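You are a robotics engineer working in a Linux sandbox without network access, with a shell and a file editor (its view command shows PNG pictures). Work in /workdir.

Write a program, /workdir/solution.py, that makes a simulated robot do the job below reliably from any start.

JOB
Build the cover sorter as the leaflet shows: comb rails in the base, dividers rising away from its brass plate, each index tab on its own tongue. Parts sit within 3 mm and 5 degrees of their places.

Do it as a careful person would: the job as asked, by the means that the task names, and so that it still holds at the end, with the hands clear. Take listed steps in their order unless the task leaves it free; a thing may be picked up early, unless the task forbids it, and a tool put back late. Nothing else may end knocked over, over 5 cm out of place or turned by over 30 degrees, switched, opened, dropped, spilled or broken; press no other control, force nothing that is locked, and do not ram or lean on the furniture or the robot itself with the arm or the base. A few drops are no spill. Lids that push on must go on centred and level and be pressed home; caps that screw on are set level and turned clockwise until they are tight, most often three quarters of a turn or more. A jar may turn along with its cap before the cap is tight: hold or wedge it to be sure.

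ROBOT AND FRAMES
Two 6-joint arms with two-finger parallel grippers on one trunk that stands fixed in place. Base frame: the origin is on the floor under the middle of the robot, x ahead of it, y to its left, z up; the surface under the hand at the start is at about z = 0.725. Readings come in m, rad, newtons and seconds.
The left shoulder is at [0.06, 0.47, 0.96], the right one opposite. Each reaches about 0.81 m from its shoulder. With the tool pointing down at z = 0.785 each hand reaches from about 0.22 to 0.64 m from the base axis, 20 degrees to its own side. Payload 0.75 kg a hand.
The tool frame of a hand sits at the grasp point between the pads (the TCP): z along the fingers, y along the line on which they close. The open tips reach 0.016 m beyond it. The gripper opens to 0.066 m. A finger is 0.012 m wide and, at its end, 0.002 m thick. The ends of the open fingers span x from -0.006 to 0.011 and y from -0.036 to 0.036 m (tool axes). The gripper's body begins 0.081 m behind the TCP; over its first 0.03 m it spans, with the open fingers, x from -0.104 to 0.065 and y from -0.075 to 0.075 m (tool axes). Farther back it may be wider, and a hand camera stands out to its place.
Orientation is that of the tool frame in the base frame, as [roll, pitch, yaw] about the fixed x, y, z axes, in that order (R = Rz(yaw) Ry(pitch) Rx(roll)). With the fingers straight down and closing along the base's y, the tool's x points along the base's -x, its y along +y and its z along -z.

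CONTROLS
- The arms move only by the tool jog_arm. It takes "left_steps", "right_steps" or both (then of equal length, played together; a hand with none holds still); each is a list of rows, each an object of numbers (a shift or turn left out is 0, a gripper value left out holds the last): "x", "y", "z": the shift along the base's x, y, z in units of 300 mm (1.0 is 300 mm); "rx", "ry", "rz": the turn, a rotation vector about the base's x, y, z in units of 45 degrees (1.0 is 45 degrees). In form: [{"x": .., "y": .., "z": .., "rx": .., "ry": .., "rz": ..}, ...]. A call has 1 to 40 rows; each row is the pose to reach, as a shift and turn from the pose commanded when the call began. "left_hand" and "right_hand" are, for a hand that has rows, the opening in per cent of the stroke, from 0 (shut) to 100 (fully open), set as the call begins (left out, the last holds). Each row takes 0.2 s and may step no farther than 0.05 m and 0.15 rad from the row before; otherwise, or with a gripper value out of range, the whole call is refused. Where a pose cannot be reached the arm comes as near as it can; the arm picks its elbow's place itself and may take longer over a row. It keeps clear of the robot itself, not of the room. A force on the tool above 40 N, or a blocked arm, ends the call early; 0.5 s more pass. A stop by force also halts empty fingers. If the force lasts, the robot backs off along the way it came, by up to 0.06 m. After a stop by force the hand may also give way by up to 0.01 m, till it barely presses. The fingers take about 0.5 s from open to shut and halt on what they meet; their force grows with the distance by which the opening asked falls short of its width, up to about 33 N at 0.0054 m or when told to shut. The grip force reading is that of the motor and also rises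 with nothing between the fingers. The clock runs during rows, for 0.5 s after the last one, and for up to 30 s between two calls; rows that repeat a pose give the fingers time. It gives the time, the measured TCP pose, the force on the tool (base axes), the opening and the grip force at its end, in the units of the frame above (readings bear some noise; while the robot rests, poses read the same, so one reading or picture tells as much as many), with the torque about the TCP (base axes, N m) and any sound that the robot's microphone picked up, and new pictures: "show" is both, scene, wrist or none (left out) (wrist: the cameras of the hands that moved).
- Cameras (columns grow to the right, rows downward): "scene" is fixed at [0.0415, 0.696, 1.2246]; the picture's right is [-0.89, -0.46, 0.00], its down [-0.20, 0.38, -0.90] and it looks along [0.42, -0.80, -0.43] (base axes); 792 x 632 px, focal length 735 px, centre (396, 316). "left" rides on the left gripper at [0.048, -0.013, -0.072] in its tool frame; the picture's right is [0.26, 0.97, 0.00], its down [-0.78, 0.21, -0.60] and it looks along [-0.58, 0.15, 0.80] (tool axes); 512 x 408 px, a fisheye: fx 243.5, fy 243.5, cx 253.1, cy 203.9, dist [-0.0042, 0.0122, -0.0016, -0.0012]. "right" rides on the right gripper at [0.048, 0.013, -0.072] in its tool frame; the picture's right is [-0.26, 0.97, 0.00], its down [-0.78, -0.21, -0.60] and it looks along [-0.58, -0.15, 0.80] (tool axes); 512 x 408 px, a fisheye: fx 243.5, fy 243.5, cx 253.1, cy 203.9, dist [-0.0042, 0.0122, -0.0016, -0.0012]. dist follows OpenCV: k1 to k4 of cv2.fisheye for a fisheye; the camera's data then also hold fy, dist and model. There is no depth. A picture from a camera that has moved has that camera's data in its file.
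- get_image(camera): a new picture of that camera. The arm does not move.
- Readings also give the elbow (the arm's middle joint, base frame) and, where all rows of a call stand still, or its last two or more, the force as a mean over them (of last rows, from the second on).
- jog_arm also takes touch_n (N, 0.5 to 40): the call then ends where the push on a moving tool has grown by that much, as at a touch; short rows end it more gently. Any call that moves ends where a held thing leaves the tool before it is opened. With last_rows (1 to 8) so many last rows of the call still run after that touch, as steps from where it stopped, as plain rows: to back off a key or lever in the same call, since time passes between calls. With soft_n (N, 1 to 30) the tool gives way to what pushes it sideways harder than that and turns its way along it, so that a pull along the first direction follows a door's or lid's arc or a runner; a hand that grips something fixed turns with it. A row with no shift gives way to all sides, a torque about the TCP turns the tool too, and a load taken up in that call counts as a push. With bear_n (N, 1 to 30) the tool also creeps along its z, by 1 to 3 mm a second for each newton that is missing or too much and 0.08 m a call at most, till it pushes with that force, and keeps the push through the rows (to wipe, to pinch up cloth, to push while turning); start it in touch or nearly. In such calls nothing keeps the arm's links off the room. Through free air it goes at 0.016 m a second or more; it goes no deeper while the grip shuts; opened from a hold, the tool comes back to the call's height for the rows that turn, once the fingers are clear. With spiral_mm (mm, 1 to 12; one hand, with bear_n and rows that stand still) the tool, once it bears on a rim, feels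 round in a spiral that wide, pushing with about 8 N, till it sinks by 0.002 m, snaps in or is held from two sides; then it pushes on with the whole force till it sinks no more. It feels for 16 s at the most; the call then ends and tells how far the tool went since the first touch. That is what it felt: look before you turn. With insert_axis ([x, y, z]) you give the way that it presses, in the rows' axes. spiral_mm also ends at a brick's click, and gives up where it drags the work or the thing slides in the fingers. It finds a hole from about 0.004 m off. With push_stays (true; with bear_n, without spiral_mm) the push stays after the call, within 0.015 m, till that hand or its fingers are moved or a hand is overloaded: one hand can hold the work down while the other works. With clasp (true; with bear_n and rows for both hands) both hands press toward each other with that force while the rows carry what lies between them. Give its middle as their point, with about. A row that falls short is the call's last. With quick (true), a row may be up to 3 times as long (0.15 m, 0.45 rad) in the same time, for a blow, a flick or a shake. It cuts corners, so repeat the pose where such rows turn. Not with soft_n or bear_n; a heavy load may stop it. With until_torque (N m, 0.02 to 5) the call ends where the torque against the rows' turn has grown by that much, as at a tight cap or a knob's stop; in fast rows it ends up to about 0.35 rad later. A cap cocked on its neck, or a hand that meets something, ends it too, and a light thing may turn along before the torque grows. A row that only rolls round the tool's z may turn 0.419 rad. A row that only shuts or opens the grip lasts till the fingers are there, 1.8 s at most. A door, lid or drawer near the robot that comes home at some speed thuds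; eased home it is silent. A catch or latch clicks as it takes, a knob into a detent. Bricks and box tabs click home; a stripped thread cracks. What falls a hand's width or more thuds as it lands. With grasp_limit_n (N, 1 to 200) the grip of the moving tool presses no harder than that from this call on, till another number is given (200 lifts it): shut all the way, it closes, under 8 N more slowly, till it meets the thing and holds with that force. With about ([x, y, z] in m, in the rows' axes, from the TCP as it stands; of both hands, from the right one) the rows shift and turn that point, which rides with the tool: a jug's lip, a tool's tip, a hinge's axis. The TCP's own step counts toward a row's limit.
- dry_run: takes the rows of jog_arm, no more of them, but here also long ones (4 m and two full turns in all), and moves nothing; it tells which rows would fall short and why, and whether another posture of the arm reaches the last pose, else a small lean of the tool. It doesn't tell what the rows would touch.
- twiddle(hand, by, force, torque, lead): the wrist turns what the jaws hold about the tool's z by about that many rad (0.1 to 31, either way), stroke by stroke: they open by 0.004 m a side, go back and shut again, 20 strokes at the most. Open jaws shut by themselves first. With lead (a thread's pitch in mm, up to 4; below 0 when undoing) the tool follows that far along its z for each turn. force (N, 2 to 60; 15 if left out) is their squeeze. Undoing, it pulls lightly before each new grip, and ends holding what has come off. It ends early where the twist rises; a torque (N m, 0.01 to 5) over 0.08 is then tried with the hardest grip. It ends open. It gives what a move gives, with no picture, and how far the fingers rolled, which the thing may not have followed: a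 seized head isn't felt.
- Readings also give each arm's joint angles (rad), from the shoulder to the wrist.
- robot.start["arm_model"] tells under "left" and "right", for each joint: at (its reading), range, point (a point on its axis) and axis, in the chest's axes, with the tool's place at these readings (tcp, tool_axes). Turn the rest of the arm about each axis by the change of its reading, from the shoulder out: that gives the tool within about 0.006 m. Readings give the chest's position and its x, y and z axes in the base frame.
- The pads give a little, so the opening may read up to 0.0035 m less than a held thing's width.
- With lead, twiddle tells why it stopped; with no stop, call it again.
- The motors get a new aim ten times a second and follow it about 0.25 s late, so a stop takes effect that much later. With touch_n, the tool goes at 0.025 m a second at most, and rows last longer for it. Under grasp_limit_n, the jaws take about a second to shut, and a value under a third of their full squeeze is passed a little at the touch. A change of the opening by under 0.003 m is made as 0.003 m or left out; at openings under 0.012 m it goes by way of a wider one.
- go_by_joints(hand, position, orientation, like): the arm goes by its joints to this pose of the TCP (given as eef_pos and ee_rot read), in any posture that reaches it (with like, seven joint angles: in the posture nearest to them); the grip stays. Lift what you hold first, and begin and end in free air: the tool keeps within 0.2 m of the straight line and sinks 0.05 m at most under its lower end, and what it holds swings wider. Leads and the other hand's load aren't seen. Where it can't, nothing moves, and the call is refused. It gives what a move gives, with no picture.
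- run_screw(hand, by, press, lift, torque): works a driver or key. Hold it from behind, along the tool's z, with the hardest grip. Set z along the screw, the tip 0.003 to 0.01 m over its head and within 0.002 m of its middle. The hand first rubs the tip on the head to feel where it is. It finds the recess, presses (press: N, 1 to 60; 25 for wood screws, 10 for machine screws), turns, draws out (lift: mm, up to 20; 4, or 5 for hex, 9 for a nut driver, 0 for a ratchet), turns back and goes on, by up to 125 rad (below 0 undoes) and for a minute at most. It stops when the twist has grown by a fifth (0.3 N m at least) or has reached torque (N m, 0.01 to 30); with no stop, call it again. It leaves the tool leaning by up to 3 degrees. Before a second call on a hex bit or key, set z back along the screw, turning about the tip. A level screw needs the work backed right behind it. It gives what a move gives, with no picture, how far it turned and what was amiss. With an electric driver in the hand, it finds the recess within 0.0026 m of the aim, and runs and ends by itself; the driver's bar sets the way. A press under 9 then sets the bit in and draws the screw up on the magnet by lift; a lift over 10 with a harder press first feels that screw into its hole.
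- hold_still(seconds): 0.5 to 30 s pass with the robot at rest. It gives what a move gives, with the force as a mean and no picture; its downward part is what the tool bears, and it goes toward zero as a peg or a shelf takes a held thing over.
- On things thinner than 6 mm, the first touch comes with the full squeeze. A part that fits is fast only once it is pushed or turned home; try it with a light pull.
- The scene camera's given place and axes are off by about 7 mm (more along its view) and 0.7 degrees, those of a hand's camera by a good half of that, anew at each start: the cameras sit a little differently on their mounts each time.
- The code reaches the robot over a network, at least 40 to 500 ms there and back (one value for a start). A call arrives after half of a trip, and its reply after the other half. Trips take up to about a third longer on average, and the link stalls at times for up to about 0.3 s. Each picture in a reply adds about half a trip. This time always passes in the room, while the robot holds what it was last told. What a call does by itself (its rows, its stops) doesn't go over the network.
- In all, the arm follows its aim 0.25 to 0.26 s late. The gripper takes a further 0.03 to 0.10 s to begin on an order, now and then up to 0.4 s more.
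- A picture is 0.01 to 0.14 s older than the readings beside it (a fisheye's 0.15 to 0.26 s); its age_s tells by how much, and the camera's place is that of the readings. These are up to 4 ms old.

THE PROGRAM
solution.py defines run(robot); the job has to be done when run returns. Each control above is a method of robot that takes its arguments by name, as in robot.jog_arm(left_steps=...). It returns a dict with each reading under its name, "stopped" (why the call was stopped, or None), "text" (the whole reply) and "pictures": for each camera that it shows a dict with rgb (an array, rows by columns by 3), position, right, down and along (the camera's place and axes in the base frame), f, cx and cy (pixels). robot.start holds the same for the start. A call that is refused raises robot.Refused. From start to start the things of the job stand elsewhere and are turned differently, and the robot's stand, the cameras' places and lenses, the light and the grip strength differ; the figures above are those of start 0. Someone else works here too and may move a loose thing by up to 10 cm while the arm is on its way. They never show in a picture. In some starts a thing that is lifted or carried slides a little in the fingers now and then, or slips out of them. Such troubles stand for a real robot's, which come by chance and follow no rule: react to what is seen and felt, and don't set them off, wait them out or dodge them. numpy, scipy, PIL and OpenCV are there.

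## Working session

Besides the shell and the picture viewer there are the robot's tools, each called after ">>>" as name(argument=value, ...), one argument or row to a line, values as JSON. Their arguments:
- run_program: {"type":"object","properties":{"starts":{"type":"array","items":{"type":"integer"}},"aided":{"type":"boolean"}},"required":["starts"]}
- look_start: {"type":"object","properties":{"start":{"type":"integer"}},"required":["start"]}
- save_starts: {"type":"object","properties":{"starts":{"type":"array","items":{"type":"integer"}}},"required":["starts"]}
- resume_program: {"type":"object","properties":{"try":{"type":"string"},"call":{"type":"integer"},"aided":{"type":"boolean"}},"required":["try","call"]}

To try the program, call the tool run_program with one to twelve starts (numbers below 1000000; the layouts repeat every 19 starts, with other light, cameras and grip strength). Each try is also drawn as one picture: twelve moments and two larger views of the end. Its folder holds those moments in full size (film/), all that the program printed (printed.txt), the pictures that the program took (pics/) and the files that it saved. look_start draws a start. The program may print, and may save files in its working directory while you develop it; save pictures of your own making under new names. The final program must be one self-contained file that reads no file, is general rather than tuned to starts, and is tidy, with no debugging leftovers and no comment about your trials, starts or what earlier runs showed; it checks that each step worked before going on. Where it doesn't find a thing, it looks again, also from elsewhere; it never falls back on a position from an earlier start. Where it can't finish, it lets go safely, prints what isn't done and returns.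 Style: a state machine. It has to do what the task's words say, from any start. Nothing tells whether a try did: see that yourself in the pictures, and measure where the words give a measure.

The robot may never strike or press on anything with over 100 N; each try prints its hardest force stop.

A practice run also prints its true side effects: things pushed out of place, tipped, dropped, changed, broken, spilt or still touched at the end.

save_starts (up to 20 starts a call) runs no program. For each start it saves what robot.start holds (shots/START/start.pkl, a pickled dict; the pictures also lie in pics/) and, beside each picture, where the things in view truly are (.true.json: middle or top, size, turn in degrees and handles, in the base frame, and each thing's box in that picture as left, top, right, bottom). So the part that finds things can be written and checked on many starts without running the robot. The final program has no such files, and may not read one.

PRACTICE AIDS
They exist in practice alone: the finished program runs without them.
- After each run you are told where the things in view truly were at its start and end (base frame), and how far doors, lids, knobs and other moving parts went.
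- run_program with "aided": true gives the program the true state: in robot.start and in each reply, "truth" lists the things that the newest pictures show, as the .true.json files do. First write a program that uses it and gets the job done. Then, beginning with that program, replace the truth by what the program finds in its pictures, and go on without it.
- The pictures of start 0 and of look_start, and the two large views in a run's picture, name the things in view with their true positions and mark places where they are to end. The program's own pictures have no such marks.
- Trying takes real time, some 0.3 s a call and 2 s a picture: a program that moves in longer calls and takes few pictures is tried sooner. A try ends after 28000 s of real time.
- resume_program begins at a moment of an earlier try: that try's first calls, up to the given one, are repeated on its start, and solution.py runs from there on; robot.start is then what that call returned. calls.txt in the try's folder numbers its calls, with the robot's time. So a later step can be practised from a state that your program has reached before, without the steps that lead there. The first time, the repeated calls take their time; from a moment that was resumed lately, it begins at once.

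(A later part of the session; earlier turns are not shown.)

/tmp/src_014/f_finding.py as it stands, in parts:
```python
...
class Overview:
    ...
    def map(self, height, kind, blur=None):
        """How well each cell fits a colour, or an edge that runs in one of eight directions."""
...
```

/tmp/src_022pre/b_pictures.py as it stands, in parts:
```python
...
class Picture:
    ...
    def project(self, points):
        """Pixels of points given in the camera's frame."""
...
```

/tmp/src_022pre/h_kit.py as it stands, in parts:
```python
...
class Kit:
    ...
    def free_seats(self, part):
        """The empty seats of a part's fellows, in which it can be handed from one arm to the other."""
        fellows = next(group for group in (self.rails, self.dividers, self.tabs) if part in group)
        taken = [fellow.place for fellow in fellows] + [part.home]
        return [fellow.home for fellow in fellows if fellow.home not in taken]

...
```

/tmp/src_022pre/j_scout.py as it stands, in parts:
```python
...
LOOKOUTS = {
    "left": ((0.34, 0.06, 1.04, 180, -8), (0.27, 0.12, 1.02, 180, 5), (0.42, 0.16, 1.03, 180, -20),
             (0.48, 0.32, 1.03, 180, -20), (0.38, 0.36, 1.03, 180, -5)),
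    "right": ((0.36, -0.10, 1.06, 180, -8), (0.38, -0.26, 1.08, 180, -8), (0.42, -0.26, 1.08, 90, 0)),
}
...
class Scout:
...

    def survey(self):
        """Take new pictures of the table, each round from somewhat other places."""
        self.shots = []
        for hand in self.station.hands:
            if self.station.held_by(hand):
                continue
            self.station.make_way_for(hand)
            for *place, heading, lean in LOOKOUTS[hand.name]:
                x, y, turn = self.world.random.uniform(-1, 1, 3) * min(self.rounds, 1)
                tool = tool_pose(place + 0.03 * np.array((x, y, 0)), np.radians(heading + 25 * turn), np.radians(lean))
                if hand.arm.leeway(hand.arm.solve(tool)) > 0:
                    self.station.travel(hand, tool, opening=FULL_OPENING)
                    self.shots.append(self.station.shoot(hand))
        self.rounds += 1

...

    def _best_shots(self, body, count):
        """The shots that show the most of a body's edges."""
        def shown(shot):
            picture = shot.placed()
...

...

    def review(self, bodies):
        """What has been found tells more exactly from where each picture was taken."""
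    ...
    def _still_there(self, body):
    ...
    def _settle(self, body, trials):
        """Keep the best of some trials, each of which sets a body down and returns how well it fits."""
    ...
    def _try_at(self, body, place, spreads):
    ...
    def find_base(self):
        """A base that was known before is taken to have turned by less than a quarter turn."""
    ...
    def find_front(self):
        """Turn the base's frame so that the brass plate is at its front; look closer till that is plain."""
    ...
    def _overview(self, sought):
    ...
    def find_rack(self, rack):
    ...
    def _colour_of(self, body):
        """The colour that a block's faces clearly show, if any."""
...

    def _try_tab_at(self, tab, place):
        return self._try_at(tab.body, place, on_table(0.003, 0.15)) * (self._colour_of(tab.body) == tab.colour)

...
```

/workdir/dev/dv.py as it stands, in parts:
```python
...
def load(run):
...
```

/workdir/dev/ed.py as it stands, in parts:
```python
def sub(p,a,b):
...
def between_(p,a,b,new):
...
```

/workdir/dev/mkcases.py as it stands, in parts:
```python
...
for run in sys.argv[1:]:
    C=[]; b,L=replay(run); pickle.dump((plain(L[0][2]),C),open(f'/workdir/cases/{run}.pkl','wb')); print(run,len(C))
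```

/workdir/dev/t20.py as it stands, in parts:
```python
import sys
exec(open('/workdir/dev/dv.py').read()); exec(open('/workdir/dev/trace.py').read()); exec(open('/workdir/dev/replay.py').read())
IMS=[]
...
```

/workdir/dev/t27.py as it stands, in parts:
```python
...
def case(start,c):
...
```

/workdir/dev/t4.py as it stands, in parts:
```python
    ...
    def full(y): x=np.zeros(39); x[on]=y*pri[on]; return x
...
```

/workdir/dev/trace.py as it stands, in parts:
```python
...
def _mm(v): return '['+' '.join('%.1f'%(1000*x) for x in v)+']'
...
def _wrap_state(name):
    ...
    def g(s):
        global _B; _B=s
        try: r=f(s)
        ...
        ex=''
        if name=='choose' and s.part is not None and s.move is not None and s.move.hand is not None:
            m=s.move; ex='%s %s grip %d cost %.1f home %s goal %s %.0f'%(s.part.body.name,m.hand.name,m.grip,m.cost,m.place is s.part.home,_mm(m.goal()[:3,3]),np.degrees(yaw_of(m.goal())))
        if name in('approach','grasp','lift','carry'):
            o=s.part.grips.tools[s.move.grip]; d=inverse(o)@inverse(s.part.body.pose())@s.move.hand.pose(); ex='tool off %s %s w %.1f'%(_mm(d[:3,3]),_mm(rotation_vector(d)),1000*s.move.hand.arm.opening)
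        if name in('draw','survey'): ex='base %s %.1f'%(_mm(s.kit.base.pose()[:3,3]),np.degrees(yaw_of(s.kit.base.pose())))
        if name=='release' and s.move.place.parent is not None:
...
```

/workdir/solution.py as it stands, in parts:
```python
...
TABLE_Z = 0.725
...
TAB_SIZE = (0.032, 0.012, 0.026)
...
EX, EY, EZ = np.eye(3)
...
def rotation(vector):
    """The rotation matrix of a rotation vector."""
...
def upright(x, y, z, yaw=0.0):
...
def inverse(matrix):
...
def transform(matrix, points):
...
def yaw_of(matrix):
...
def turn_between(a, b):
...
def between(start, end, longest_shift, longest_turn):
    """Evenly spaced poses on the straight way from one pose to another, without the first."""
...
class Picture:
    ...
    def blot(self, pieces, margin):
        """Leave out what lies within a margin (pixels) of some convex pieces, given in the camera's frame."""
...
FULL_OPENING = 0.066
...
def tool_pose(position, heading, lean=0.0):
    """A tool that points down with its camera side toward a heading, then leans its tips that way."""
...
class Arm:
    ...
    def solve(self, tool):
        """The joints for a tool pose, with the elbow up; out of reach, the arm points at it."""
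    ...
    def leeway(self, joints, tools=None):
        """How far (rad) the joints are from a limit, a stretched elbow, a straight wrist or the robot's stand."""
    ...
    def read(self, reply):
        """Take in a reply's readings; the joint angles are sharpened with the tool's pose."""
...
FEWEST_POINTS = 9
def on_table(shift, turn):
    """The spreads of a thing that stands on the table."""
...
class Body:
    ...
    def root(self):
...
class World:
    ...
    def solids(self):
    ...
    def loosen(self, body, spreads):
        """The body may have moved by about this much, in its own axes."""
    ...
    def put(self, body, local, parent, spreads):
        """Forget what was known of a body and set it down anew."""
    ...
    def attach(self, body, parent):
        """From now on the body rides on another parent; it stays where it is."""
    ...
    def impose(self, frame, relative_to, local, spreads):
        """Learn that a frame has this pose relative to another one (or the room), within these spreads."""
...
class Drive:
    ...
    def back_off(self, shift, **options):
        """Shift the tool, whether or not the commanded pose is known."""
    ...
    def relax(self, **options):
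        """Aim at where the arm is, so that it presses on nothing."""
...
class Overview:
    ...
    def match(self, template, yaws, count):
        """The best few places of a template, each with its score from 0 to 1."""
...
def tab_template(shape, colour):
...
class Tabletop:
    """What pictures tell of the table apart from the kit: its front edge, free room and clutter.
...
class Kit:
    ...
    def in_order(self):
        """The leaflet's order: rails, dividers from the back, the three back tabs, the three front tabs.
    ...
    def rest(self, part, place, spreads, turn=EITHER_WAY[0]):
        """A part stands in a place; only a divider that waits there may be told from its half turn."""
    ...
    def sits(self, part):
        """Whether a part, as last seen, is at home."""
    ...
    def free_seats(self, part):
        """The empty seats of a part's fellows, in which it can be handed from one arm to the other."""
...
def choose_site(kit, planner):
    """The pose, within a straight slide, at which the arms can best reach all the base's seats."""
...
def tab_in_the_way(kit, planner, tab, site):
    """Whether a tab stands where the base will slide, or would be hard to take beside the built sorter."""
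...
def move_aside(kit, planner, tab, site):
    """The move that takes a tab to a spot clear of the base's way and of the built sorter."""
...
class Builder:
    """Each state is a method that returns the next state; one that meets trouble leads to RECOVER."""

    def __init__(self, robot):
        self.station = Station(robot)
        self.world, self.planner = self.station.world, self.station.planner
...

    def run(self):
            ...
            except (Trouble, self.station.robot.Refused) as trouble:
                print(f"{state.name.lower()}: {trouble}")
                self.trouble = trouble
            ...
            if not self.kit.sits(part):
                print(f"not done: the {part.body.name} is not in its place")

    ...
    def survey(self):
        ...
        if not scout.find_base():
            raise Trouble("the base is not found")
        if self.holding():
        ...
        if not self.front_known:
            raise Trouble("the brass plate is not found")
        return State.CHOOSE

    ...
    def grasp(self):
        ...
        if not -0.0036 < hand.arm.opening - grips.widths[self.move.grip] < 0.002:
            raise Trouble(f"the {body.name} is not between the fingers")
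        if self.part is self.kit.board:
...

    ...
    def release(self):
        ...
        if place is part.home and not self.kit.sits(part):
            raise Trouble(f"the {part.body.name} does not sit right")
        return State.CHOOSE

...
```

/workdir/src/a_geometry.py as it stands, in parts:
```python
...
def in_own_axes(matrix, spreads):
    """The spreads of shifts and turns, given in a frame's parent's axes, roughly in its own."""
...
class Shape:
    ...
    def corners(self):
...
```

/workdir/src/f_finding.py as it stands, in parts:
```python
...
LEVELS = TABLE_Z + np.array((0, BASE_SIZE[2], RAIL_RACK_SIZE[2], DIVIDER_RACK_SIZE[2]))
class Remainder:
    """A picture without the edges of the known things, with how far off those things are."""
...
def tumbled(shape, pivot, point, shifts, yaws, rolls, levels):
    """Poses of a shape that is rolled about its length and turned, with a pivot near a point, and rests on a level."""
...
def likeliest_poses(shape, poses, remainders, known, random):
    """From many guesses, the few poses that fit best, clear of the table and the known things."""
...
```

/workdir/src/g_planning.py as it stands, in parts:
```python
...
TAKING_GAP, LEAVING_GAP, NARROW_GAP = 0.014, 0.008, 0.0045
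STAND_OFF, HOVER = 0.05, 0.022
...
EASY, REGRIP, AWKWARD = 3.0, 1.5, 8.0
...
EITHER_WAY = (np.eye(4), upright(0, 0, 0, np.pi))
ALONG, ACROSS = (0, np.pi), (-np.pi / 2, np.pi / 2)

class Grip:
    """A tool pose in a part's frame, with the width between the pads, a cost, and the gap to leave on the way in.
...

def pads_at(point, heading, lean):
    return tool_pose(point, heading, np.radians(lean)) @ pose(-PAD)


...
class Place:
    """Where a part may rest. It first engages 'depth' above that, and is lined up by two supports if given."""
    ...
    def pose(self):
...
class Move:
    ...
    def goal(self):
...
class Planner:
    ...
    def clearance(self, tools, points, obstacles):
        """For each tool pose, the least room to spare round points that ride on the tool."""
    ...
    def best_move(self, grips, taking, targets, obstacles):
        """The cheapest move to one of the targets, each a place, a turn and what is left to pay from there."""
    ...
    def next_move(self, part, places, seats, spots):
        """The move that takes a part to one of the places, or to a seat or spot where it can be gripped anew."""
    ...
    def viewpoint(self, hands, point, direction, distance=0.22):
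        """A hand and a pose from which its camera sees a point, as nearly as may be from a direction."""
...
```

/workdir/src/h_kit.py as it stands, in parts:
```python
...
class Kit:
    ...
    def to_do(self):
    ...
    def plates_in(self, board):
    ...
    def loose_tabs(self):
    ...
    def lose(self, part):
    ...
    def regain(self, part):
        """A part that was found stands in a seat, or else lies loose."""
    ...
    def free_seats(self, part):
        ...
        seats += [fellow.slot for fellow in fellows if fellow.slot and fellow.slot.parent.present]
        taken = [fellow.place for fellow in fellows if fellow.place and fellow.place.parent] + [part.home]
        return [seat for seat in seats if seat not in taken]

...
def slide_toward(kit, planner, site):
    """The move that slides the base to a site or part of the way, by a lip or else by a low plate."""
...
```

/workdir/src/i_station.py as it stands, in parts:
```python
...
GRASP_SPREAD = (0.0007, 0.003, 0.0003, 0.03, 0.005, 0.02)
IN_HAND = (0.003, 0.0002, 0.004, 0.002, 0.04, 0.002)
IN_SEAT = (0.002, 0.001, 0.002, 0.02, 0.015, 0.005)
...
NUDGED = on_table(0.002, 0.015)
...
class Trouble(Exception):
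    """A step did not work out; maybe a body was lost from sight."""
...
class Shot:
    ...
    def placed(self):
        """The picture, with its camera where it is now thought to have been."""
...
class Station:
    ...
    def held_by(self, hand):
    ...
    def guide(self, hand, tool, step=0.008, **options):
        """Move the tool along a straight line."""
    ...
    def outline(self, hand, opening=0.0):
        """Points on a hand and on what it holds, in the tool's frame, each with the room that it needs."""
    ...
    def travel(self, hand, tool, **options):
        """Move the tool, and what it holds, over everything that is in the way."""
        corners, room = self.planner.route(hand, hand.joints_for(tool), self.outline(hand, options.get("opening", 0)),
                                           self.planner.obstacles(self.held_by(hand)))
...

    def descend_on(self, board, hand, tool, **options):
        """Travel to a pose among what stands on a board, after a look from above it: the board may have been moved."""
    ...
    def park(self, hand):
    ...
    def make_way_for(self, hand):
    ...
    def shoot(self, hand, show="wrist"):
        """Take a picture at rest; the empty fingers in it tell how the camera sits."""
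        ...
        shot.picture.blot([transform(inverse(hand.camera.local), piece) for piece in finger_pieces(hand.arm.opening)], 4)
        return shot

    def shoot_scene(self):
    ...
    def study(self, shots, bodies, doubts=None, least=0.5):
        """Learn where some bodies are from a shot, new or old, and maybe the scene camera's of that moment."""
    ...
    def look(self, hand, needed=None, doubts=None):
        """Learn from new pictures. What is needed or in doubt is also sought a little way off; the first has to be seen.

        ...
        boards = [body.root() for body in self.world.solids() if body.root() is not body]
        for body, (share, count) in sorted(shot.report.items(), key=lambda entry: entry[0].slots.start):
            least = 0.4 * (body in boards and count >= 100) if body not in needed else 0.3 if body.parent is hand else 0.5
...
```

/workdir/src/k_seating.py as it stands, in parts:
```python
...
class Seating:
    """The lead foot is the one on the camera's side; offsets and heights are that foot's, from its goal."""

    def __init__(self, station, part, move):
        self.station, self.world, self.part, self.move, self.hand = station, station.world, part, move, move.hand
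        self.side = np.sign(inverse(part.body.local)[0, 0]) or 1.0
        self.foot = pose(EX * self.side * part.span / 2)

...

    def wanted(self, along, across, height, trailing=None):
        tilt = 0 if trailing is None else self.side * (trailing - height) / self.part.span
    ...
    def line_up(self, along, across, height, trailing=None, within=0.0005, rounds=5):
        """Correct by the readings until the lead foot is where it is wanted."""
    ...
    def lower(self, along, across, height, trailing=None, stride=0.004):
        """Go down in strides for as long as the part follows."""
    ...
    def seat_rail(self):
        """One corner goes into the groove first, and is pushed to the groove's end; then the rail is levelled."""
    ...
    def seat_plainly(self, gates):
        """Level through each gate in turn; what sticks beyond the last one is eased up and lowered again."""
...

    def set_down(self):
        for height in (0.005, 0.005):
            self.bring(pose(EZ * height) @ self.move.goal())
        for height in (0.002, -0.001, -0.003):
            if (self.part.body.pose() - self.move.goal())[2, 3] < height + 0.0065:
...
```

```bash
cd /workdir && cat > /tmp/ed3.py <<'EOF'
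exec(open('/workdir/dev/ed.py').read())
between_('i_station.py','        for body, (share, count) in sorted(','        return shot\n','''        for body in sorted(shot.report, key=lambda body: body.slots.start):
            share, count = shot.report[body]
            if body in needed and share < (0.3 if body.parent is hand else 0.5) or body in boards and count >= 100 and share < 0.4:
                raise Trouble(f"the {body.name} is not where it should be", body)
''')
between_('k_seating.py','    def set_down(',None,'''    def set_down(self):
        self.line_up(0, 0, 0.005, None, 0.002)
        self.lower(0, 0, -0.003, None, 0.003)
''')
between_('k_seating.py','        self.foot = pose(','    def wanted(','''        self.foot = pose(EX * self.side * part.span / 2, None if move.place.depth else move.goal()[:3, :3].T)

    def offset(self):
        """The lead foot's offset along and across the part, its height, and the other foot's."""
        seen = inverse(self.move.goal() @ self.foot) @ self.part.body.pose() @ self.foot
        return np.r_[seen[:3, 3] * (self.side, 1, 1), transform(seen, -2 * self.foot[:3, 3])[2]]

''')
sub('k_seating.py','''is the one on the camera's side; offsets and heights are that foot's, from its goal."""''','''is the one on the camera's side; offsets and heights are that foot's, from its goal.

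    They count in a seat's own axes, and on a plain spot in the room's.
    """''')
# ---- scout
between_('j_scout.py','    def survey(','    def _best_shots(','''    def _keep(self, shot):
        """What the hand holds will have moved on by the time the picture is searched."""
        held = self.station.held_by(shot.hand)
        shot.picture.blot([transform(inverse(shot.camera.pose()), body.corners()) for body in held], 4)
        self.shots.append(shot)

    def survey(self):
        """Take new pictures of the table, each round from somewhat other places."""
        self.shots = []
        for hand in self.station.hands:
            self.station.make_way_for(hand)
            for *place, heading, lean in LOOKOUTS[hand.name]:
                x, y, turn = self.world.random.uniform(-1, 1, 3) * min(self.rounds, 1)
                tool = tool_pose(place + 0.03 * np.array((x, y, 0)), np.radians(heading + 25 * turn), np.radians(lean))
                if hand.arm.leeway(hand.arm.solve(tool)) > 0:
                    self.station.travel(hand, tool, opening=None if self.station.held_by(hand) else FULL_OPENING)
                    self._keep(self.station.shoot(hand))
        self.rounds += 1

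    def look_closer(self, point, direction, distance=0.22):
        """Add a near shot of a point, from about this direction."""
        station = self.station
        hand, tool = station.planner.viewpoint([hand for hand in station.hands if not station.held_by(hand)], point, direction, distance)
        if hand is not None:
            station.make_way_for(hand)
            station.travel(hand, tool, opening=FULL_OPENING)
            self._keep(station.look(hand))

''')
between_('j_scout.py','    def _try_tab_at(',None,'''    def _try_part_at(self, part, place, spreads):
        fit = self._try_at(part.body, place, spreads)
        return fit if not part.is_tab or self._colour_of(part.body) == part.colour else 0.0

    def _tab_matches(self, tab):
        matches = self._overview(tab.body).match(tab_template(tab.body.shape, tab.colour), np.arange(0, np.pi, 0.15), 6)
        return [place for score, place in matches if score > matches[0][0] - 0.2]

    def find_tab(self, tab):
        if self._still_there(tab.body):
            return True
        self.world.attach(tab.body, None)
        found = self._settle(tab.body, [partial(self._try_part_at, tab, place, on_table(0.003, 0.15)) for place in self._tab_matches(tab)])
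        if tab.body.present:
            tab.place = Place(None, tab.body.pose())
        return found

    def _fallen(self, part, near, count=6000):
        """Guesses at how a part lies near a pose: a tab anyhow, a plate the more astray the farther it fell."""
        random, shape = self.world.random, part.body.shape
        if part.is_tab:
            middle = shape.bounds.mean(axis=0)
            return tumbled(shape, middle, transform(near, middle), 0.012 * random.standard_normal((count, 3)), random.uniform(0, np.pi, count),
                           random.choice((0, np.pi / 2), count), random.choice(LEVELS[:2], count, p=(0.8, 0.2)))
        astray = max(1.0, (near[2, 3] - TABLE_Z - 0.03) / 0.04)
        return tumbled(shape, np.zeros(3), near[:3, 3], astray * random.standard_t(3, (count, 3)) * (0.005, 0.018, 0),
                       yaw_of(near) + 0.05 * astray * random.standard_t(2, count),
                       np.clip(random.uniform(-2, 2, count) * astray, -np.pi / 2, np.pi / 2), random.choice(LEVELS[::2], count))

    def _search_near(self, part, near):
        """Look closely from all round; the seats thereabouts and the likeliest ways to lie compete."""
        body, known, first = part.body, self.world.solids(), len(self.shots)
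        point = np.r_[near[:2, 3], TABLE_Z + body.shape.bounds[1, 2] / 2]
        for angle in self.world.random.uniform(0, np.pi) + np.arange(3) * 2 * np.pi / 3:
            self.look_closer(point, np.array((np.cos(angle), np.sin(angle), 1.2)), 0.2 + 0.3 * part.span)
        remainders = [Remainder(shot.placed(), known, part.colour) for shot in self.shots[first:] or self.shots]
        turns = (0.03, 0.03, 0.03) if part.is_tab else (0.03, 0.015, 0.015)
        trials = [partial(self._try_part_at, part, place, (0.002, 0.002, 0.002, *turns))
                  for place in likeliest_poses(body.shape, self._fallen(part, near), remainders, known, self.world.random)]
        trials += [partial(self._try_part_at, part, seat.pose() @ turn, (0.001 + 0.04 * part.span, 0.001, 0.001, *np.multiply(turns, 0.5)))
                   for seat, turn in product([part.home] + self.kit.free_seats(part), EITHER_WAY)
                   if np.linalg.norm(seat.pose()[:2, 3] - point[:2]) < 0.07]
        return self._settle(body, trials)

    def _upside_down(self, body):
        """A tab's lettering is on the upper half of its faces, and its socket in its foot."""
        return False

    def find_lost(self, part):
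        """Search where a part was last known to be, and for a tab also where there is its colour."""
        hints = [] if part.lost_at is None else [part.lost_at]
        if part.is_tab:
            matches = self._tab_matches(part)
            hints = matches[:1] + hints + matches[1:2]
        if not any(self._search_near(part, near) for near in hints):
            return False
        if part.is_tab and self._upside_down(part.body):
            self.world.put(part.body, part.body.pose() @ pose(EZ * TAB_SIZE[2], rotation(EX * np.pi)), None, (0.001,) * 3 + (0.03,) * 3)
        self.kit.regain(part)
        return True
''')
sub('i_station.py','self.outline(hand, options.get("opening", 0))','self.outline(hand, options.get("opening") or 0.0)')
EOF
python /tmp/ed3.py
cat > src/l_builder.py <<'EOF'


# --------------------------------------------------------------------------------------
# The job, as a state machine
# --------------------------------------------------------------------------------------
TRIES_PER_PART, TRIES_TO_PUT_AWAY = 14, 4


class State(Enum):
    SURVEY = auto()
    SEARCH = auto()
    SITE = auto()
    CHOOSE = auto()
    APPROACH = auto()
    GRASP = auto()
    SLIDE = auto()
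    LIFT = auto()
    CARRY = auto()
    SEAT = auto()
    RELEASE = auto()
    INSPECT = auto()
    RECOVER = auto()
    REPLAN = auto()
    LET_GO = auto()
    FINISH = auto()
    DONE = auto()


class Builder:
    """Each state is a method that returns the next state; one that meets trouble leads to RECOVER.

    Every move of a part and every trouble with it uses up one of its tries.
    """

    def __init__(self, robot):
        self.station = Station(robot)
        self.world, self.planner = self.station.world, self.station.planner
        self.kit = Kit(self.world)
        self.scout = Scout(self.station, self.kit)
        self.part = self.move = self.lost = None
        self.tries = Counter()
        self.front_known = False
        self.slides_left = 0

    def run(self):
        state = State.SURVEY
        while state is not State.DONE:
            try:
                state = getattr(self, state.name.lower())()
            except (Trouble, self.station.robot.Refused) as trouble:
                print(f"{state.name.lower()}: {trouble}")
                state = self.after_trouble(state, getattr(trouble, "lost", None))
        for part in self.kit.to_do():
            print(f"not done: the {part.body.name} is not in its place")

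    def after_trouble(self, state, lost):
        self.lost = lost
        self.tries[self.part] += 1
        if state in (State.LET_GO, State.FINISH):
            return State.FINISH if state is State.LET_GO else State.DONE
        return State.RECOVER if self.tries[self.part] <= TRIES_PER_PART + TRIES_TO_PUT_AWAY * self.holding() else State.LET_GO

    def holding(self):
        return self.move is not None and self.part.body.parent is self.move.hand

    def take_up(self, part, move):
        """Go in for a move, if a hand can make it and the part has tries left."""
        self.tries[part] += 1
        self.part, self.move = part, move if move.hand and self.tries[part] <= TRIES_PER_PART else None
        return self.move is not None

    def map_table(self):
        self.planner.tabletop = Tabletop([shot.placed() for shot in self.scout.shots], self.world.solids())

    def survey(self):
        """Find the kit, or check that it is still where it was."""
        kit, scout, station = self.kit, self.scout, self.station
        scout.survey()
        if not scout.find_base():
            raise Trouble("the base is not found")
        for rack in kit.racks:
            if not scout.find_rack(rack) and not rack.present and kit.plates_in(rack):
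                raise Trouble(f"the {rack.name} is not found")
            scout.review([rack])
        unseen = [tab for tab in kit.loose_tabs() if not scout.find_tab(tab)]
        scout.review(self.world.solids())
        for tab in unseen:
            scout.find_tab(tab)
        self.map_table()
        station.study([station.shoot_scene()], [], {station.scene: None}, least=0.4)
        self.front_known = self.front_known or scout.find_front()
        if not self.front_known:
            raise Trouble("the brass plate is not found")
        self.slides_left = 4
        return State.REPLAN if self.holding() else State.SEARCH

    def search(self):
        """Look closer for each part that was lost or has not been found."""
        for part in self.kit.in_order():
            if not part.body.present:
                if not self.scout.find_lost(part):
                    raise Trouble(f"the {part.body.name} is not found")
                self.map_table()
        return State.SITE

    def site(self):
        """Move tabs out of the way, and slide the base to where the arms reach all its seats."""
        kit, planner = self.kit, self.planner
        if self.slides_left:
            site = choose_site(kit, planner)
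            for tab in kit.loose_tabs():
                if tab_in_the_way(kit, planner, tab, site) and self.take_up(tab, move_aside(kit, planner, tab, site)):
                    return State.APPROACH
            self.slides_left -= 1
            if not np.allclose(site, kit.base.pose(), atol=0.004) and self.take_up(kit.board, slide_toward(kit, planner, site)):
                return State.APPROACH
        self.slides_left = 0
        return State.CHOOSE

    def choose(self):
        """The next part's next move. A tab that has toppled may have to be laid another way round before it can be stood up."""
        kit, planner = self.kit, self.planner
        if not kit.to_do():
            return State.INSPECT
        part = kit.to_do()[0]
        spots = planner.spots(planner.obstacles([part.body])) if part.is_tab else []
        move = planner.next_move(part, [part.home], kit.free_seats(part), spots)
        if move.hand is None and part.body.pose()[2, 2] < 0.5:
            move = planner.next_move(part, spots[:8], [], [Place(None, spot.local @ turn @ TAB_LYING) for spot in spots for turn in EITHER_WAY])
        if not self.take_up(part, move):
            raise Trouble(f"the {part.body.name} cannot be brought to its place")
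        return State.APPROACH

    def approach(self):
        station, hand, body, grip = self.station, self.move.hand, self.part.body, self.move.grip
        needed = {body: IN_SEAT, body.root(): in_own_axes(body.root().pose(), on_table(0.004, 0.03))}
        station.make_way_for(hand)
        station.descend_on(body.root(), hand, body.pose() @ grip.take @ pose(-EZ * STAND_OFF), opening=grip.taking)
        station.look(hand, needed)
        near = grip.take @ pose(-EZ * (0.025 if grip.gap > NARROW_GAP else 0.01))
        station.guide(hand, body.pose() @ near)
        station.look(hand, needed)
        for _ in range(3):
            if abs((inverse(hand.pose()) @ body.pose() @ near)[1, 3]) > 0.0008:
                station.guide(hand, body.pose() @ near)
        take = pose(-EZ * 0.002 * (grip.cost >= AWKWARD and not self.part.is_tab)) @ body.pose() @ grip.take
        station.guide(hand, take, 0.005)
        for _ in range(2):
            if np.linalg.norm((hand.pose() - take)[:3, 3]) > 0.002:
                station.guide(hand, take, steady=True)
        return State.GRASP

    def grasp(self):
        hand, body, grip = self.move.hand, self.part.body, self.move.grip
        hand.drive.relax(opening=0.0, hold=3)
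        if not -0.0036 < hand.arm.opening - grip.width < 0.002:
            raise Trouble(f"the {body.name} is not between the fingers")
        if self.part is self.kit.board:
            return State.SLIDE
        self.world.attach(body, hand)
        self.world.loosen(body, in_own_axes(body.local, GRASP_SPREAD))
        self.world.loosen(body, in_own_axes(body.pose(), on_table(0.0, 0.3 * self.part.is_tab)))
        for _ in range(2):
            self.world.impose(hand, body, grip.tool, (1, 0.0003, 1, 0.005, 1, 0.005))
        return State.LIFT

    def slide(self):
        station, hand, base, site = self.station, self.move.hand, self.kit.base, self.move.goal()
        tool = inverse(base.pose()) @ hand.pose()
        for number, place in enumerate(between(base.pose(), site, 0.008, 0.03) + [site] * 2):
            station.guide(hand, place @ tool, 0.003, steady=True)
            if number % 3 == 2:
                self.track_base(tool)
        hand.drive.relax()
        self.track_base(tool)
        hand.drive.relax(opening=self.move.grip.leaving, hold=3)
        station.guide(hand, hand.pose() @ pose(-EZ * STAND_OFF))
        self.world.loosen(base, NUDGED)
        station.look(hand, {base: NUDGED})
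        return State.SITE

    def track_base(self, tool):
        hand, base = self.move.hand, self.kit.base
        yaw = yaw_of(base.pose())
        middle = hand.pose()[:3, 3] - rotation(EZ * yaw) @ tool[:3, 3]
        self.world.put(base, upright(*middle[:2], TABLE_Z, yaw), None, (0.004, 0.006, 0.001, 0.01, 0.01, 0.05))
        self.station.look(hand, {base: NUDGED})

    def look_at_held(self):
        self.station.look(self.move.hand, {self.part.body: in_own_axes(self.part.body.local, IN_HAND)})

    def lift(self):
        hand, depth, self.part.place = self.move.hand, self.part.place.depth, None
        self.station.guide(hand, pose(EZ * (depth + HOVER)) @ hand.pose(), 0.005)
        self.look_at_held()
        return State.CARRY

    def carry(self):
        place = self.move.place
        above = pose(EZ * (place.depth + HOVER)) @ self.move.goal()
        self.station.descend_on(place.parent and place.parent.root(), self.move.hand, above @ inverse(self.part.body.local))
        Seating(self.station, self.part, self.move).look()
        return State.SEAT

    def seat(self):
        seating, place = Seating(self.station, self.part, self.move), self.move.place
        if not place.depth:
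            seating.set_down()
        elif self.part in self.kit.rails and place.parent is self.kit.base:
            seating.seat_rail()
        else:
            seating.seat_plainly((place.depth, place.depth / 2) if place.supports else (place.depth,))
        return State.RELEASE

    def release(self):
        hand, part, place = self.move.hand, self.part, self.move.place
        loose = in_own_axes(self.move.goal(), on_table(0.003, 0.1))
        hand.drive.relax()
        hand.drive.relax(opening=self.move.grip.leaving, hold=3)
        self.kit.rest(part, place, part.play if place.depth else loose, self.move.turn)
        self.station.guide(hand, hand.pose() @ pose(-EZ * STAND_OFF), 0.006)
        self.station.look(hand, {part.body: IN_SEAT if place.depth else loose})
        if place is part.home and not self.kit.sits(part):
            raise Trouble(f"the {part.body.name} does not sit right")
        return State.SITE

    def inspect(self):
        """Look at the sorter from both sides; each part has to be seen in its place."""
        station, base, reports = self.station, self.kit.base, []
        for hand in station.hands:
            _, tool = self.planner.viewpoint([hand], transform(base.pose(), EZ * 0.16), np.array((-0.3, hand.arm.side, 1.5)), 0.18)
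            if tool is not None:
                station.make_way_for(hand)
                station.travel(hand, tool)
                reports.append(station.look(hand, {base: NUDGED}, {part.body: IN_SEAT for part in self.kit.in_order()}).report)
        for body in (part.body for part in self.kit.in_order()):
            if max((report[body][0] for report in reports if report[body][1] >= 2 * FEWEST_POINTS), default=1) < 0.4:
                raise Trouble(f"the {body.name} is not seen in its place", body)
        return State.CHOOSE if self.kit.to_do() else State.FINISH

    def recover(self):
        """Forget where a lost thing was, and get the hand clear, with its part if it still has it."""
        kit, hand, lost = self.kit, self.move and self.move.hand, self.lost
        if self.holding() and hand.arm.opening < 0.002:
            lost = self.part.body
        elif self.holding() and lost is self.part.body:
            self.world.loosen(lost, 3 * in_own_axes(lost.local, IN_HAND))
            lost = None
        if lost in (kit.base, *kit.racks):
            lost.present = False
        elif lost is not None:
            kit.lose(next(part for part in kit.in_order() if part.body is lost))
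        elif hand is not None:
            shun(self.move.grip, self.part.grips)
        if hand is not None and hand.pose()[2, 3] < TABLE_Z + 0.25:
            if self.holding():
                hand.drive.back_off(EZ * (self.part.home.depth + HOVER))
            else:
                hand.drive.back_off(np.zeros(3), opening=hand.arm.opening + LEAVING_GAP, hold=3)
                hand.drive.back_off(-STAND_OFF * hand.pose()[:3, 2])
        return State.SURVEY

    def replan(self):
        """Go on with the part that is in the hand, or put it away where that is out of reach or keeps failing."""
        part, move, obstacles = self.part, self.move, self.planner.obstacles([self.part.body])
        self.look_at_held()
        away = self.kit.free_seats(part) + (self.planner.spots(obstacles) if part.is_tab else [])
        targets = [(move.place, move.turn, 0.6 * self.tries[part])] + [target for place in away for target in place.targets(EASY)]
        held = Grip(inverse(part.body.local), move.grip.width, 0.0)
        best = self.planner.best_move([held], {move.hand: np.zeros(1)}, targets, obstacles)
        if best.hand is None:
            raise Trouble(f"there is no place for the {part.body.name}")
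        move.place, move.turn = best.place, best.turn
        return State.CARRY

    def let_go(self):
        """A part that could not be put away is lowered till it nearly touches something, and left there."""
        if self.holding():
            station, hand = self.station, self.move.hand
            points, obstacles = station.outline(hand), self.planner.obstacles([self.part.body])
            tools = np.array([pose(-EZ * drop) @ hand.pose() for drop in np.arange(0, 0.4, 0.002)])
            station.guide(hand, tools[np.argmax(self.planner.clearance(tools, points, obstacles) < 0)])
            hand.drive.relax(opening=self.move.grip.leaving, hold=3)
            self.kit.lose(self.part)
            station.guide(hand, hand.pose() @ pose(-EZ * STAND_OFF))
        return State.FINISH

    def finish(self):
        for hand in self.station.hands:
            self.station.park(hand)
        return State.DONE


def run(robot):
    Builder(robot).run()
EOF
cat > /tmp/ed4.py <<'EOF'
exec(open('/workdir/dev/ed.py').read())
sub('g_planning.py','''def pads_at(''','''def shun(grip, grips):
    """A grip that has led to trouble, and those much like it, cost more from now on."""
    for other in grips:
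        other.cost += np.allclose(other.take[:3, 3], grip.take[:3, 3], atol=0.01) and turn_between(other.take, grip.take) < 0.2


def pads_at(''')
sub('g_planning.py','ALONG, ACROSS =','TAB_LYING = pose(EZ * TAB_SIZE[1] / 2, rotation(EX * np.pi / 2)) @ pose(-EZ * TAB_SIZE[2] / 2)\nALONG, ACROSS =')
# dev tracing
sub('/workdir/dev/trace.py',"if name=='choose' and s.part is not None and s.move is not None and s.move.hand is not None:","if name in('choose','site','replan') and r in(State.APPROACH,State.CARRY):")
sub('/workdir/dev/trace.py',"'%s %s grip %d cost %.1f home %s goal %s %.0f'%(s.part.body.name,m.hand.name,m.grip,m.cost,","'%s %s grip %s cost %.1f home %s goal %s %.0f'%(s.part.body.name,m.hand.name,_mm(m.grip.tool[:3,3])+str(np.round(m.grip.tool[:3,2],2)),m.cost,")
sub('/workdir/dev/trace.py',"o=s.part.grips.tools[s.move.grip];","o=s.move.grip.tool;")
sub('/workdir/dev/trace.py',"if name in('draw','survey')","if name in('slide','survey')")
EOF
python /tmp/ed4.py; ./build.sh dev/trace.py && python -m pyflakes solution.py 2>/dev/null | head; grep -n "rail_rack\|divider_rack" dev/*.py | cut -c1-80 | head -20; cat dev/sv.py
```

```text
dev/c1.py:5:    for rack,key in((kit.rail_rack,'rail'),(kit.divider_rack,'divide
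dev/p1.py:6:    for rack,key in((kit.rail_rack,'rail'),(kit.divider_rack,'divide
dev/p1.py:20:        kit.rail_rack.present=kit.divider_rack.present=False; s=''
dev/sv.py:45:    for rack,key,per in((kit.rail_rack,'rail',np.pi),(kit.divider_r
dev/t10.py:20:    for rack,key,per in((kit.rail_rack,'rail',np.pi),(kit.divider_
dev/t10.py:38:    sc.find_rack(kit.rail_rack,'cherry'); tick(); sc.find_rack(kit
dev/t11.py:6:    sc.find_base(); sc.find_rack(kit.rail_rack,'cherry'); w=st.worl
dev/t11.py:7:    T=true_things(seed); R=[tpose(t) for t in T if 'rail' in t['nam
dev/t22.py:17:    [(sc.find_rack(r),sc.review([r])) for r in(kit.rail_rack,kit.d
dev/t23.py:11:if 'r' in sys.argv[2]: sc.find_rack(kit.rail_rack); print()
dev/t25.py:5:    st,kit,sc=unpack(run); sc.find_base(); [(sc.find_rack(r),sc.rev
dev/t26.py:5:    st,kit,sc=unpack(run); sc.find_base(); [(sc.find_rack(r),sc.rev
# survey packs: the calls of a first survey; helpers to rebuild a station from one
exec(open('/workdir/dev/dv.py').read())
import os,re
def pack(run):
    L=load(run); out=[L[0]]; n=0
    for e in L[1:]:
        if 'refused' in e[2] or 'left_eef_pos' not in e[2]: continue
        P=[c for c in (e[2].get('pictures') or {}) if c!='scene']
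        if P:
            n+=1
            if run.startswith('008') and n not in (2,3,5,6,8,9,10,11,13): continue
            if not run.startswith('008') and (n>8 or e[1].get('show')=='both'): break
        out.append(e)
    def plain(r):
        r=dict(r)
        if r.get('pictures'): r['pictures']={c:dict(p,rgb=cv2.imencode('.png',np.ascontiguousarray(p['rgb']))[1]) for c,p in r['pictures'].items()}
        return r
    pickle.dump([(e[0],e[1],plain(e[2])) for e in out],open(f'/workdir/packs/{run}.pkl','wb'))
class Fake:
    def __init__(s,start): s.start=start
def unpack(run):
    L=pickle.load(open(f'/workdir/packs/{run}.pkl','rb'))
    for e in L:
        if e[2].get('pictures'): e[2]['pictures']={c:_Pic(p) for c,p in e[2]['pictures'].items()}
    st=Station(Fake(L[0][2])); kit=Kit(st.world); sc=Scout(st,kit)
    for name,k,r in L[1:]:
        st.listen(r)
        for h in (r.get('pictures') or {}):
            if h=='scene': continue
            hand=st.world.hands[h]; hand.drive.in_step=True; send=hand.drive.send; hand.drive.send=lambda *a,**k:None
            sc.shots.append(st.shoot(hand)); hand.drive.send=send
    return st,kit,sc
def seed_of(run): return int(re.search(r'start(\d+)',run).group(1))
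def all_things(seed):
    T={}
    for k in range(5):
        for c in ['scene','left','right']:
            for t in json.load(open(f'/workdir/shots/{seed%19+19*k}/pics/000_{c}.true.json'))['things']: T[(t['name'],tuple(np.round(np.array(t['centre'])*100+.25)))]=t
    return list(T.values())
def errs(seed,kit):
    T=all_things(seed); out={}
    def e(P,Q,per): return (1000*np.linalg.norm(P[:2,3]-Q[:2,3]),abs(np.degrees(wrap(yaw_of(P)-yaw_of(Q),per))))
    out['base']=e(kit.base.pose(),tpose([t for t in T if 'base' in t['name']][0]),np.pi) if kit.base.present else None
    T1=true_things(seed)
    for rack,key,per in((kit.rail_rack,'rail',np.pi),(kit.divider_rack,'divider',2*np.pi)):
        R=[tpose(t) for t in T1 if key in t['name']]; c=np.mean([d[:3,3] for d in R],0)
        out[key]=e(rack.pose(),upright(c[0],c[1],TABLE_Z,yaw_of(R[0])),per) if rack.present else None
    for tab in kit.tabs:
        t=[t for t in T if t['name'].startswith(tab.colour)]
        out[tab.colour]=e(tab.body.pose(),tpose(t[0]),np.pi) if tab.body.present else None
    return out
PACKS=sorted(os.path.basename(p)[:-4] for p in glob.glob('/workdir/packs/*.pkl'))
if __name__=='__main__' and sys.argv[1:2]==['pack']:
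    for run in sys.argv[2:]:
        run=run.split('/')[-1]
        try: pack(run)
        except Exception as e: print(run,repr(e))
```

```bash
cd /workdir && cat > /tmp/ed5.py <<'EOF'
exec(open('/workdir/dev/ed.py').read())
between_('l_builder.py','''                state = self.after_trouble(''','    def holding(','''                self.lost = getattr(trouble, "lost", None)
                self.tries[self.part] += 1
                state = AFTER_TROUBLE.get(state, State.RECOVER)
        for part in self.kit.to_do():
            print(f"not done: the {part.body.name} is not in its place")

''')
sub('l_builder.py','''    DONE = auto()

''','''    DONE = auto()


AFTER_TROUBLE = {State.RECOVER: State.LET_GO, State.LET_GO: State.FINISH, State.FINISH: State.DONE}

''')
sub('l_builder.py','''        self.tries[part] += 1
        self.part, self.move = part, move if move.hand and self.tries[part] <= TRIES_PER_PART else None
''','''        self.part, self.move = part, move if move.hand and self.tries[part] < TRIES_PER_PART else None
        self.tries[part] += self.move is not None
''')
sub('l_builder.py','''                hand.drive.back_off(-STAND_OFF * hand.pose()[:3, 2])
        return State.SURVEY''','''                hand.drive.back_off(-STAND_OFF * hand.pose()[:3, 2])
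        return State.SURVEY if self.tries[self.part] < TRIES_PER_PART + TRIES_TO_PUT_AWAY * self.holding() else State.LET_GO''')
sub('l_builder.py','''            points, obstacles = station.outline(hand), self.planner.obstacles([self.part.body])
''','''            points, obstacles = station.outline(hand), self.planner.obstacles([self.part.body])
            station.travel(hand, pose(EX * max(0, self.planner.tabletop.edge + 0.12 - hand.pose()[0, 3])) @ hand.pose())
''')
sub('h_kit.py','[fellow.place for fellow in fellows if fellow.place and fellow.place.parent] + [part.home]','[fellow.place for fellow in fellows] + [part.home]')
for f in ('c1','sv','t22','t23'):
    s=open(f'/workdir/dev/{f}.py').read().replace('kit.rail_rack','kit.racks[0]').replace('kit.divider_rack','kit.racks[1]'); open(f'/workdir/dev/{f}.py','w').write(s)
EOF
python /tmp/ed5.py
cat > dev/t28.py <<'EOF'
# offline: Scout._search_near + regain on the drop cases
exec(open('/workdir/dev/t27.py').read())
TABS=[]
for run in sys.argv[2:]:
    start,C=pickle.load(open(f'/workdir/cases/{run}.pkl','rb')); found={}
    for c in C:
        if sys.argv[1]=='tabs' and 'tab' not in c['name'] or sys.argv[1]=='plates' and 'tab' in c['name']: continue
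        st,kit,sc,part,T=case(start,c); w=st.world; body=part.body
        if not T: continue
        for k,P in found.items():
            w.put(w.frames[k],P,None,np.full(6,.001)); w.frames[k].present=True
        shots=sc.shots; sc.shots=[]; sc.look_closer=lambda *a: shots and sc.shots.append(shots.pop())
        fits=[]; f0=sc._try_part_at
        def f(p,place,sp): fits.append(f0(p,place,sp)); return fits[-1]
        sc._try_part_at=f; t0=time.time(); part.place=None
        ok=sc._search_near(part,c['drop'])
        s='not found'
        if ok:
            q=body.pose(); m=transform(q,body.shape.bounds.mean(0)); t=min(T,key=lambda t:np.linalg.norm(t['centre']-m)); found[c['part']]=q
            kit.regain(part); s='e%.0f t%.0f/%d %s'%(1000*np.linalg.norm(t['centre']-m),np.degrees(np.arccos(q[2,2])),t['tilt'],'loose' if part.place.parent is None else 'own slot' if part.place is part.slot else 'seat')
            if part.is_tab: TABS.append((run,c['name'],q,t,[(sh.placed(),) for sh in sc.shots],[(b.shape,b.pose()) for b in w.solids() if b is not body]))
        print(run[-2:],c['name'],c['bad'],'%.0fs'%(time.time()-t0),s,' '.join('%.2f'%x for x in fits),flush=True)
if TABS: pickle.dump(TABS,open(f'/tmp/tabs_{sys.argv[2]}.pkl','wb'))
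EOF
export OMP_NUM_THREADS=1; (python dev/t28.py all 021_start33 021_start35 021_start36 > /tmp/a.txt 2>&1 &  python dev/t28.py all 021_start53 021_start56 > /tmp/b.txt 2>&1; wait); cat /tmp/a.txt /tmp/b.txt
```

```text
33 orange tab 0 4s e4 t1/0 loose 0.92 0.92 0.92
33 yellow tab 0 4s e4 t0/0 loose 0.90 0.89 0.88
33 green tab 0 4s e4 t1/0 loose 0.90 0.90 0.90
33 purple tab 1 4s not found 0.00 0.52 0.00
33 blue tab 1 4s not found 0.00 0.00 0.00
33 red tab 1 4s e4 t89/90 loose 0.88 0.85 0.88
33 comb rail 0 4s e4 t0/0 seat 0.69 0.72 0.75 0.83 0.84 0.90 0.89
33 comb rail 1 5s e4 t0/0 seat 0.84 0.83 0.86 0.86 0.86 0.26 0.23
33 divider 7 0 5s e5 t0/0 own slot 0.67 0.64 0.72 0.36 0.38 0.44 0.39 0.91 0.83
33 divider 6 0 5s e6 t0/0 own slot 0.93 0.93 0.93 0.32 0.33 0.93 0.83
33 divider 2 1 4s e5 t110/110 loose 0.91 0.90 0.90 0.59 0.71 0.33 0.35
33 divider 5 1 5s e5 t27/27 loose 0.87 0.93 0.74 0.32 0.50 0.63 0.59 0.38 0.37
35 red tab 0 4s e9 t0/0 loose 0.89 0.91 0.85
35 blue tab 0 4s e12 t1/0 loose 0.92 0.93 0.92
35 orange tab 0 4s e10 t1/0 loose 0.93 0.95 0.94
35 purple tab 1 4s e5 t0/0 loose 0.89 0.87 0.88
35 green tab 1 4s e9 t92/90 loose 0.87 0.89 0.87
35 yellow tab 1 4s e7 t90/90 loose 0.89 0.89 0.88
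35 comb rail 0 5s e7 t0/0 seat 0.43 0.43 0.54 0.86 0.86 0.87 0.90
35 comb rail 1 5s e6 t0/0 own slot 0.50 0.43 0.46 0.84 0.83 0.89 0.89
35 divider 7 0 5s e10 t24/25 loose 0.83 0.82 0.80 0.35 0.34 0.65 0.57 0.32 0.37
35 divider 6 0 5s e12 t0/0 own slot 0.60 0.58 0.49 0.54 0.24 0.82 0.72
35 divider 2 1 5s e8 t0/0 loose 0.73 0.75 0.73 0.54 0.58 0.53 0.48
35 divider 5 1 5s e9 t58/58 loose 0.94 0.94 0.94 0.40 0.40 0.46 0.46 0.30 0.31
36 orange tab 0 4s e2 t0/0 loose 0.94 0.94 0.94
36 red tab 0 4s e2 t1/0 loose 0.89 0.81 0.89
36 yellow tab 0 4s e3 t0/0 loose 0.91 0.89 0.91
36 green tab 1 4s e3 t90/90 loose 0.90 0.90 0.91
36 blue tab 1 4s e2 t90/90 loose 0.95 0.94 0.95
36 purple tab 1 4s e2 t89/90 loose 0.90 0.90 0.90
36 comb rail 0 5s e2 t0/0 seat 0.84 0.84 0.84 0.89 0.88 0.88 0.89
36 comb rail 1 5s e2 t90/90 loose 0.90 0.90 0.90 0.87 0.86 0.26 0.28
36 divider 7 0 5s e1 t0/0 own slot 0.52 0.50 0.54 0.34 0.39 0.42 0.38 0.85 0.73
36 divider 6 0 5s e2 t0/0 own slot 0.61 0.62 0.60 0.49 0.34 0.85 0.73
36 divider 2 1 5s e1 t40/40 loose 0.85 0.85 0.85 0.59 0.58 0.25 0.24
36 divider 5 1 5s e1 t29/29 loose 0.86 0.86 0.86 0.27 0.22 0.41 0.41 0.29 0.31
53 blue tab 0 4s e2 t0/0 loose 0.92 0.92 0.92
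53 yellow tab 0 4s e3 t0/0 loose 0.94 0.94 0.94
53 green tab 0 4s e3 t1/0 loose 0.93 0.94 0.92
53 purple tab 1 4s e3 t0/180 loose 0.92 0.92 0.90
53 orange tab 1 4s not found 0.00 0.00 0.00
53 red tab 1 4s e3 t90/90 loose 0.93 0.93 0.93
53 comb rail 0 5s e3 t0/0 seat 0.53 0.59 0.58 0.87 0.87 0.89 0.91
53 comb rail 1 5s e3 t0/0 seat 0.82 0.65 0.82 0.85 0.84 0.29 0.29
53 divider 7 0 5s e5 t31/25 loose 0.71 0.73 0.71 0.50 0.44 0.65 0.65 0.26 0.25
53 divider 6 0 5s e19 t10/0 loose 0.64 0.71 0.69 0.52 0.44 0.67 0.60
53 divider 2 1 4s e992 t2/90 seat 0.41 0.38 0.41 0.67 0.68 0.24 0.28
53 divider 5 1 5s e3 t46/46 loose 0.95 0.95 0.95 0.22 0.24 0.49 0.52 0.36 0.36
56 purple tab 0 4s e9 t0/0 loose 0.77 0.77 0.78
56 blue tab 0 4s e10 t0/0 loose 0.94 0.94 0.94
56 yellow tab 1 4s e10 t89/90 loose 0.96 0.96 0.95
56 orange tab 1 4s e10 t90/90 loose 0.90 0.89 0.89
56 red tab 1 4s e10 t91/90 loose 0.87 0.71 0.71
56 comb rail 0 5s e9 t0/0 seat 0.87 0.87 0.87 0.29 0.26 0.88 0.89
56 comb rail 1 5s e11 t111/111 loose 0.91 0.91 0.89 0.41 0.42 0.35 0.34
56 divider 7 0 5s e5 t0/0 own slot 0.54 0.57 0.55 0.39 0.38 0.62 0.57 0.80 0.74
56 divider 6 0 5s e6 t0/0 own slot 0.60 0.60 0.63 0.43 0.45 0.84 0.75
56 divider 2 1 5s e3 t0/0 loose 0.84 0.84 0.84 0.74 0.63 0.47 0.47
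56 divider 5 1 5s e4 t28/28 loose 0.87 0.88 0.89 0.41 0.37 0.77 0.70 0.32 0.34
```

```bash
cd /workdir && cat > /tmp/q.py <<'EOF'
exec(open('/workdir/dev/t27.py').read())
start,C=pickle.load(open(f'/workdir/cases/021_start36.pkl','rb'))
for c in C:
    if 'rail' in c['name']:
        st,kit,sc,part,T=case(start,c); print(c['part'],kit.rails.index(part),[(r.body.present,r.place is r.slot) for r in kit.rails],[r.slot.pose()[:3,3] for r in kit.rails],c['drop'][:3,3],[t['centre'] for t in T][:2])
        print([s.pose()[:3,3] for s in kit.free_seats(part)])
EOF
python /tmp/q.py; cat > /tmp/q2.py <<'EOF'
exec(open('/workdir/dev/dv.py').read())
ims=[]
for f in sorted(glob.glob('/tmp/tabs_*.pkl')):
    for run,name,q,t,pics,solids in pickle.load(open(f,'rb')):
        if t['tilt']<45: continue
        for (p,) in pics:
            u=p.project(transform(inverse(p.eye)@q,[(0,0,.013)]))[0].astype(int)
            im=cv2.getRectSubPix(np.ascontiguousarray(p.rgb[...,::-1]),(64,64),tuple(map(float,u))); im=cv2.resize(im,None,fx=2.5,fy=2.5,interpolation=cv2.INTER_CUBIC)
            top=(p.project(transform(inverse(p.eye)@q,[(0,0,.026)]))[0]-u+32)*2.5; cv2.circle(im,tuple(top.astype(int)),2,(255,255,0),-1)
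            cv2.putText(im,run[-2:]+name[:3]+str(t['tilt']),(2,10),0,.4,(0,0,0)); ims.append(im)
while len(ims)%9: ims.append(ims[0]*0)
cv2.imwrite('/tmp/v.png',np.vstack([np.hstack(ims[k:k+9]) for k in range(0,len(ims),9)]))
EOF
python /tmp/q2.py
```

```text
10 0 [(False, False), (True, False)] [array([0.4252, 0.1417, 0.735 ]), array([0.4312, 0.1853, 0.735 ])] [0.4251 0.1411 0.767 ] [[0.429, 0.185, 0.759], [0.422, 0.141, 0.759]]
[array([ 0.5898, -0.064 ,  0.737 ]), array([0.4252, 0.1417, 0.735 ]), array([0.4312, 0.1853, 0.735 ])]
11 1 [(False, False), (False, False)] [array([0.4253, 0.1416, 0.735 ]), array([0.4313, 0.1852, 0.735 ])] [0.4301 0.181  0.7816] [[0.44, 0.231, 0.728], [0.422, 0.142, 0.759]]
[array([ 0.414 , -0.0581,  0.7368]), array([0.4253, 0.1416, 0.735 ]), array([0.4313, 0.1852, 0.735 ])]
```

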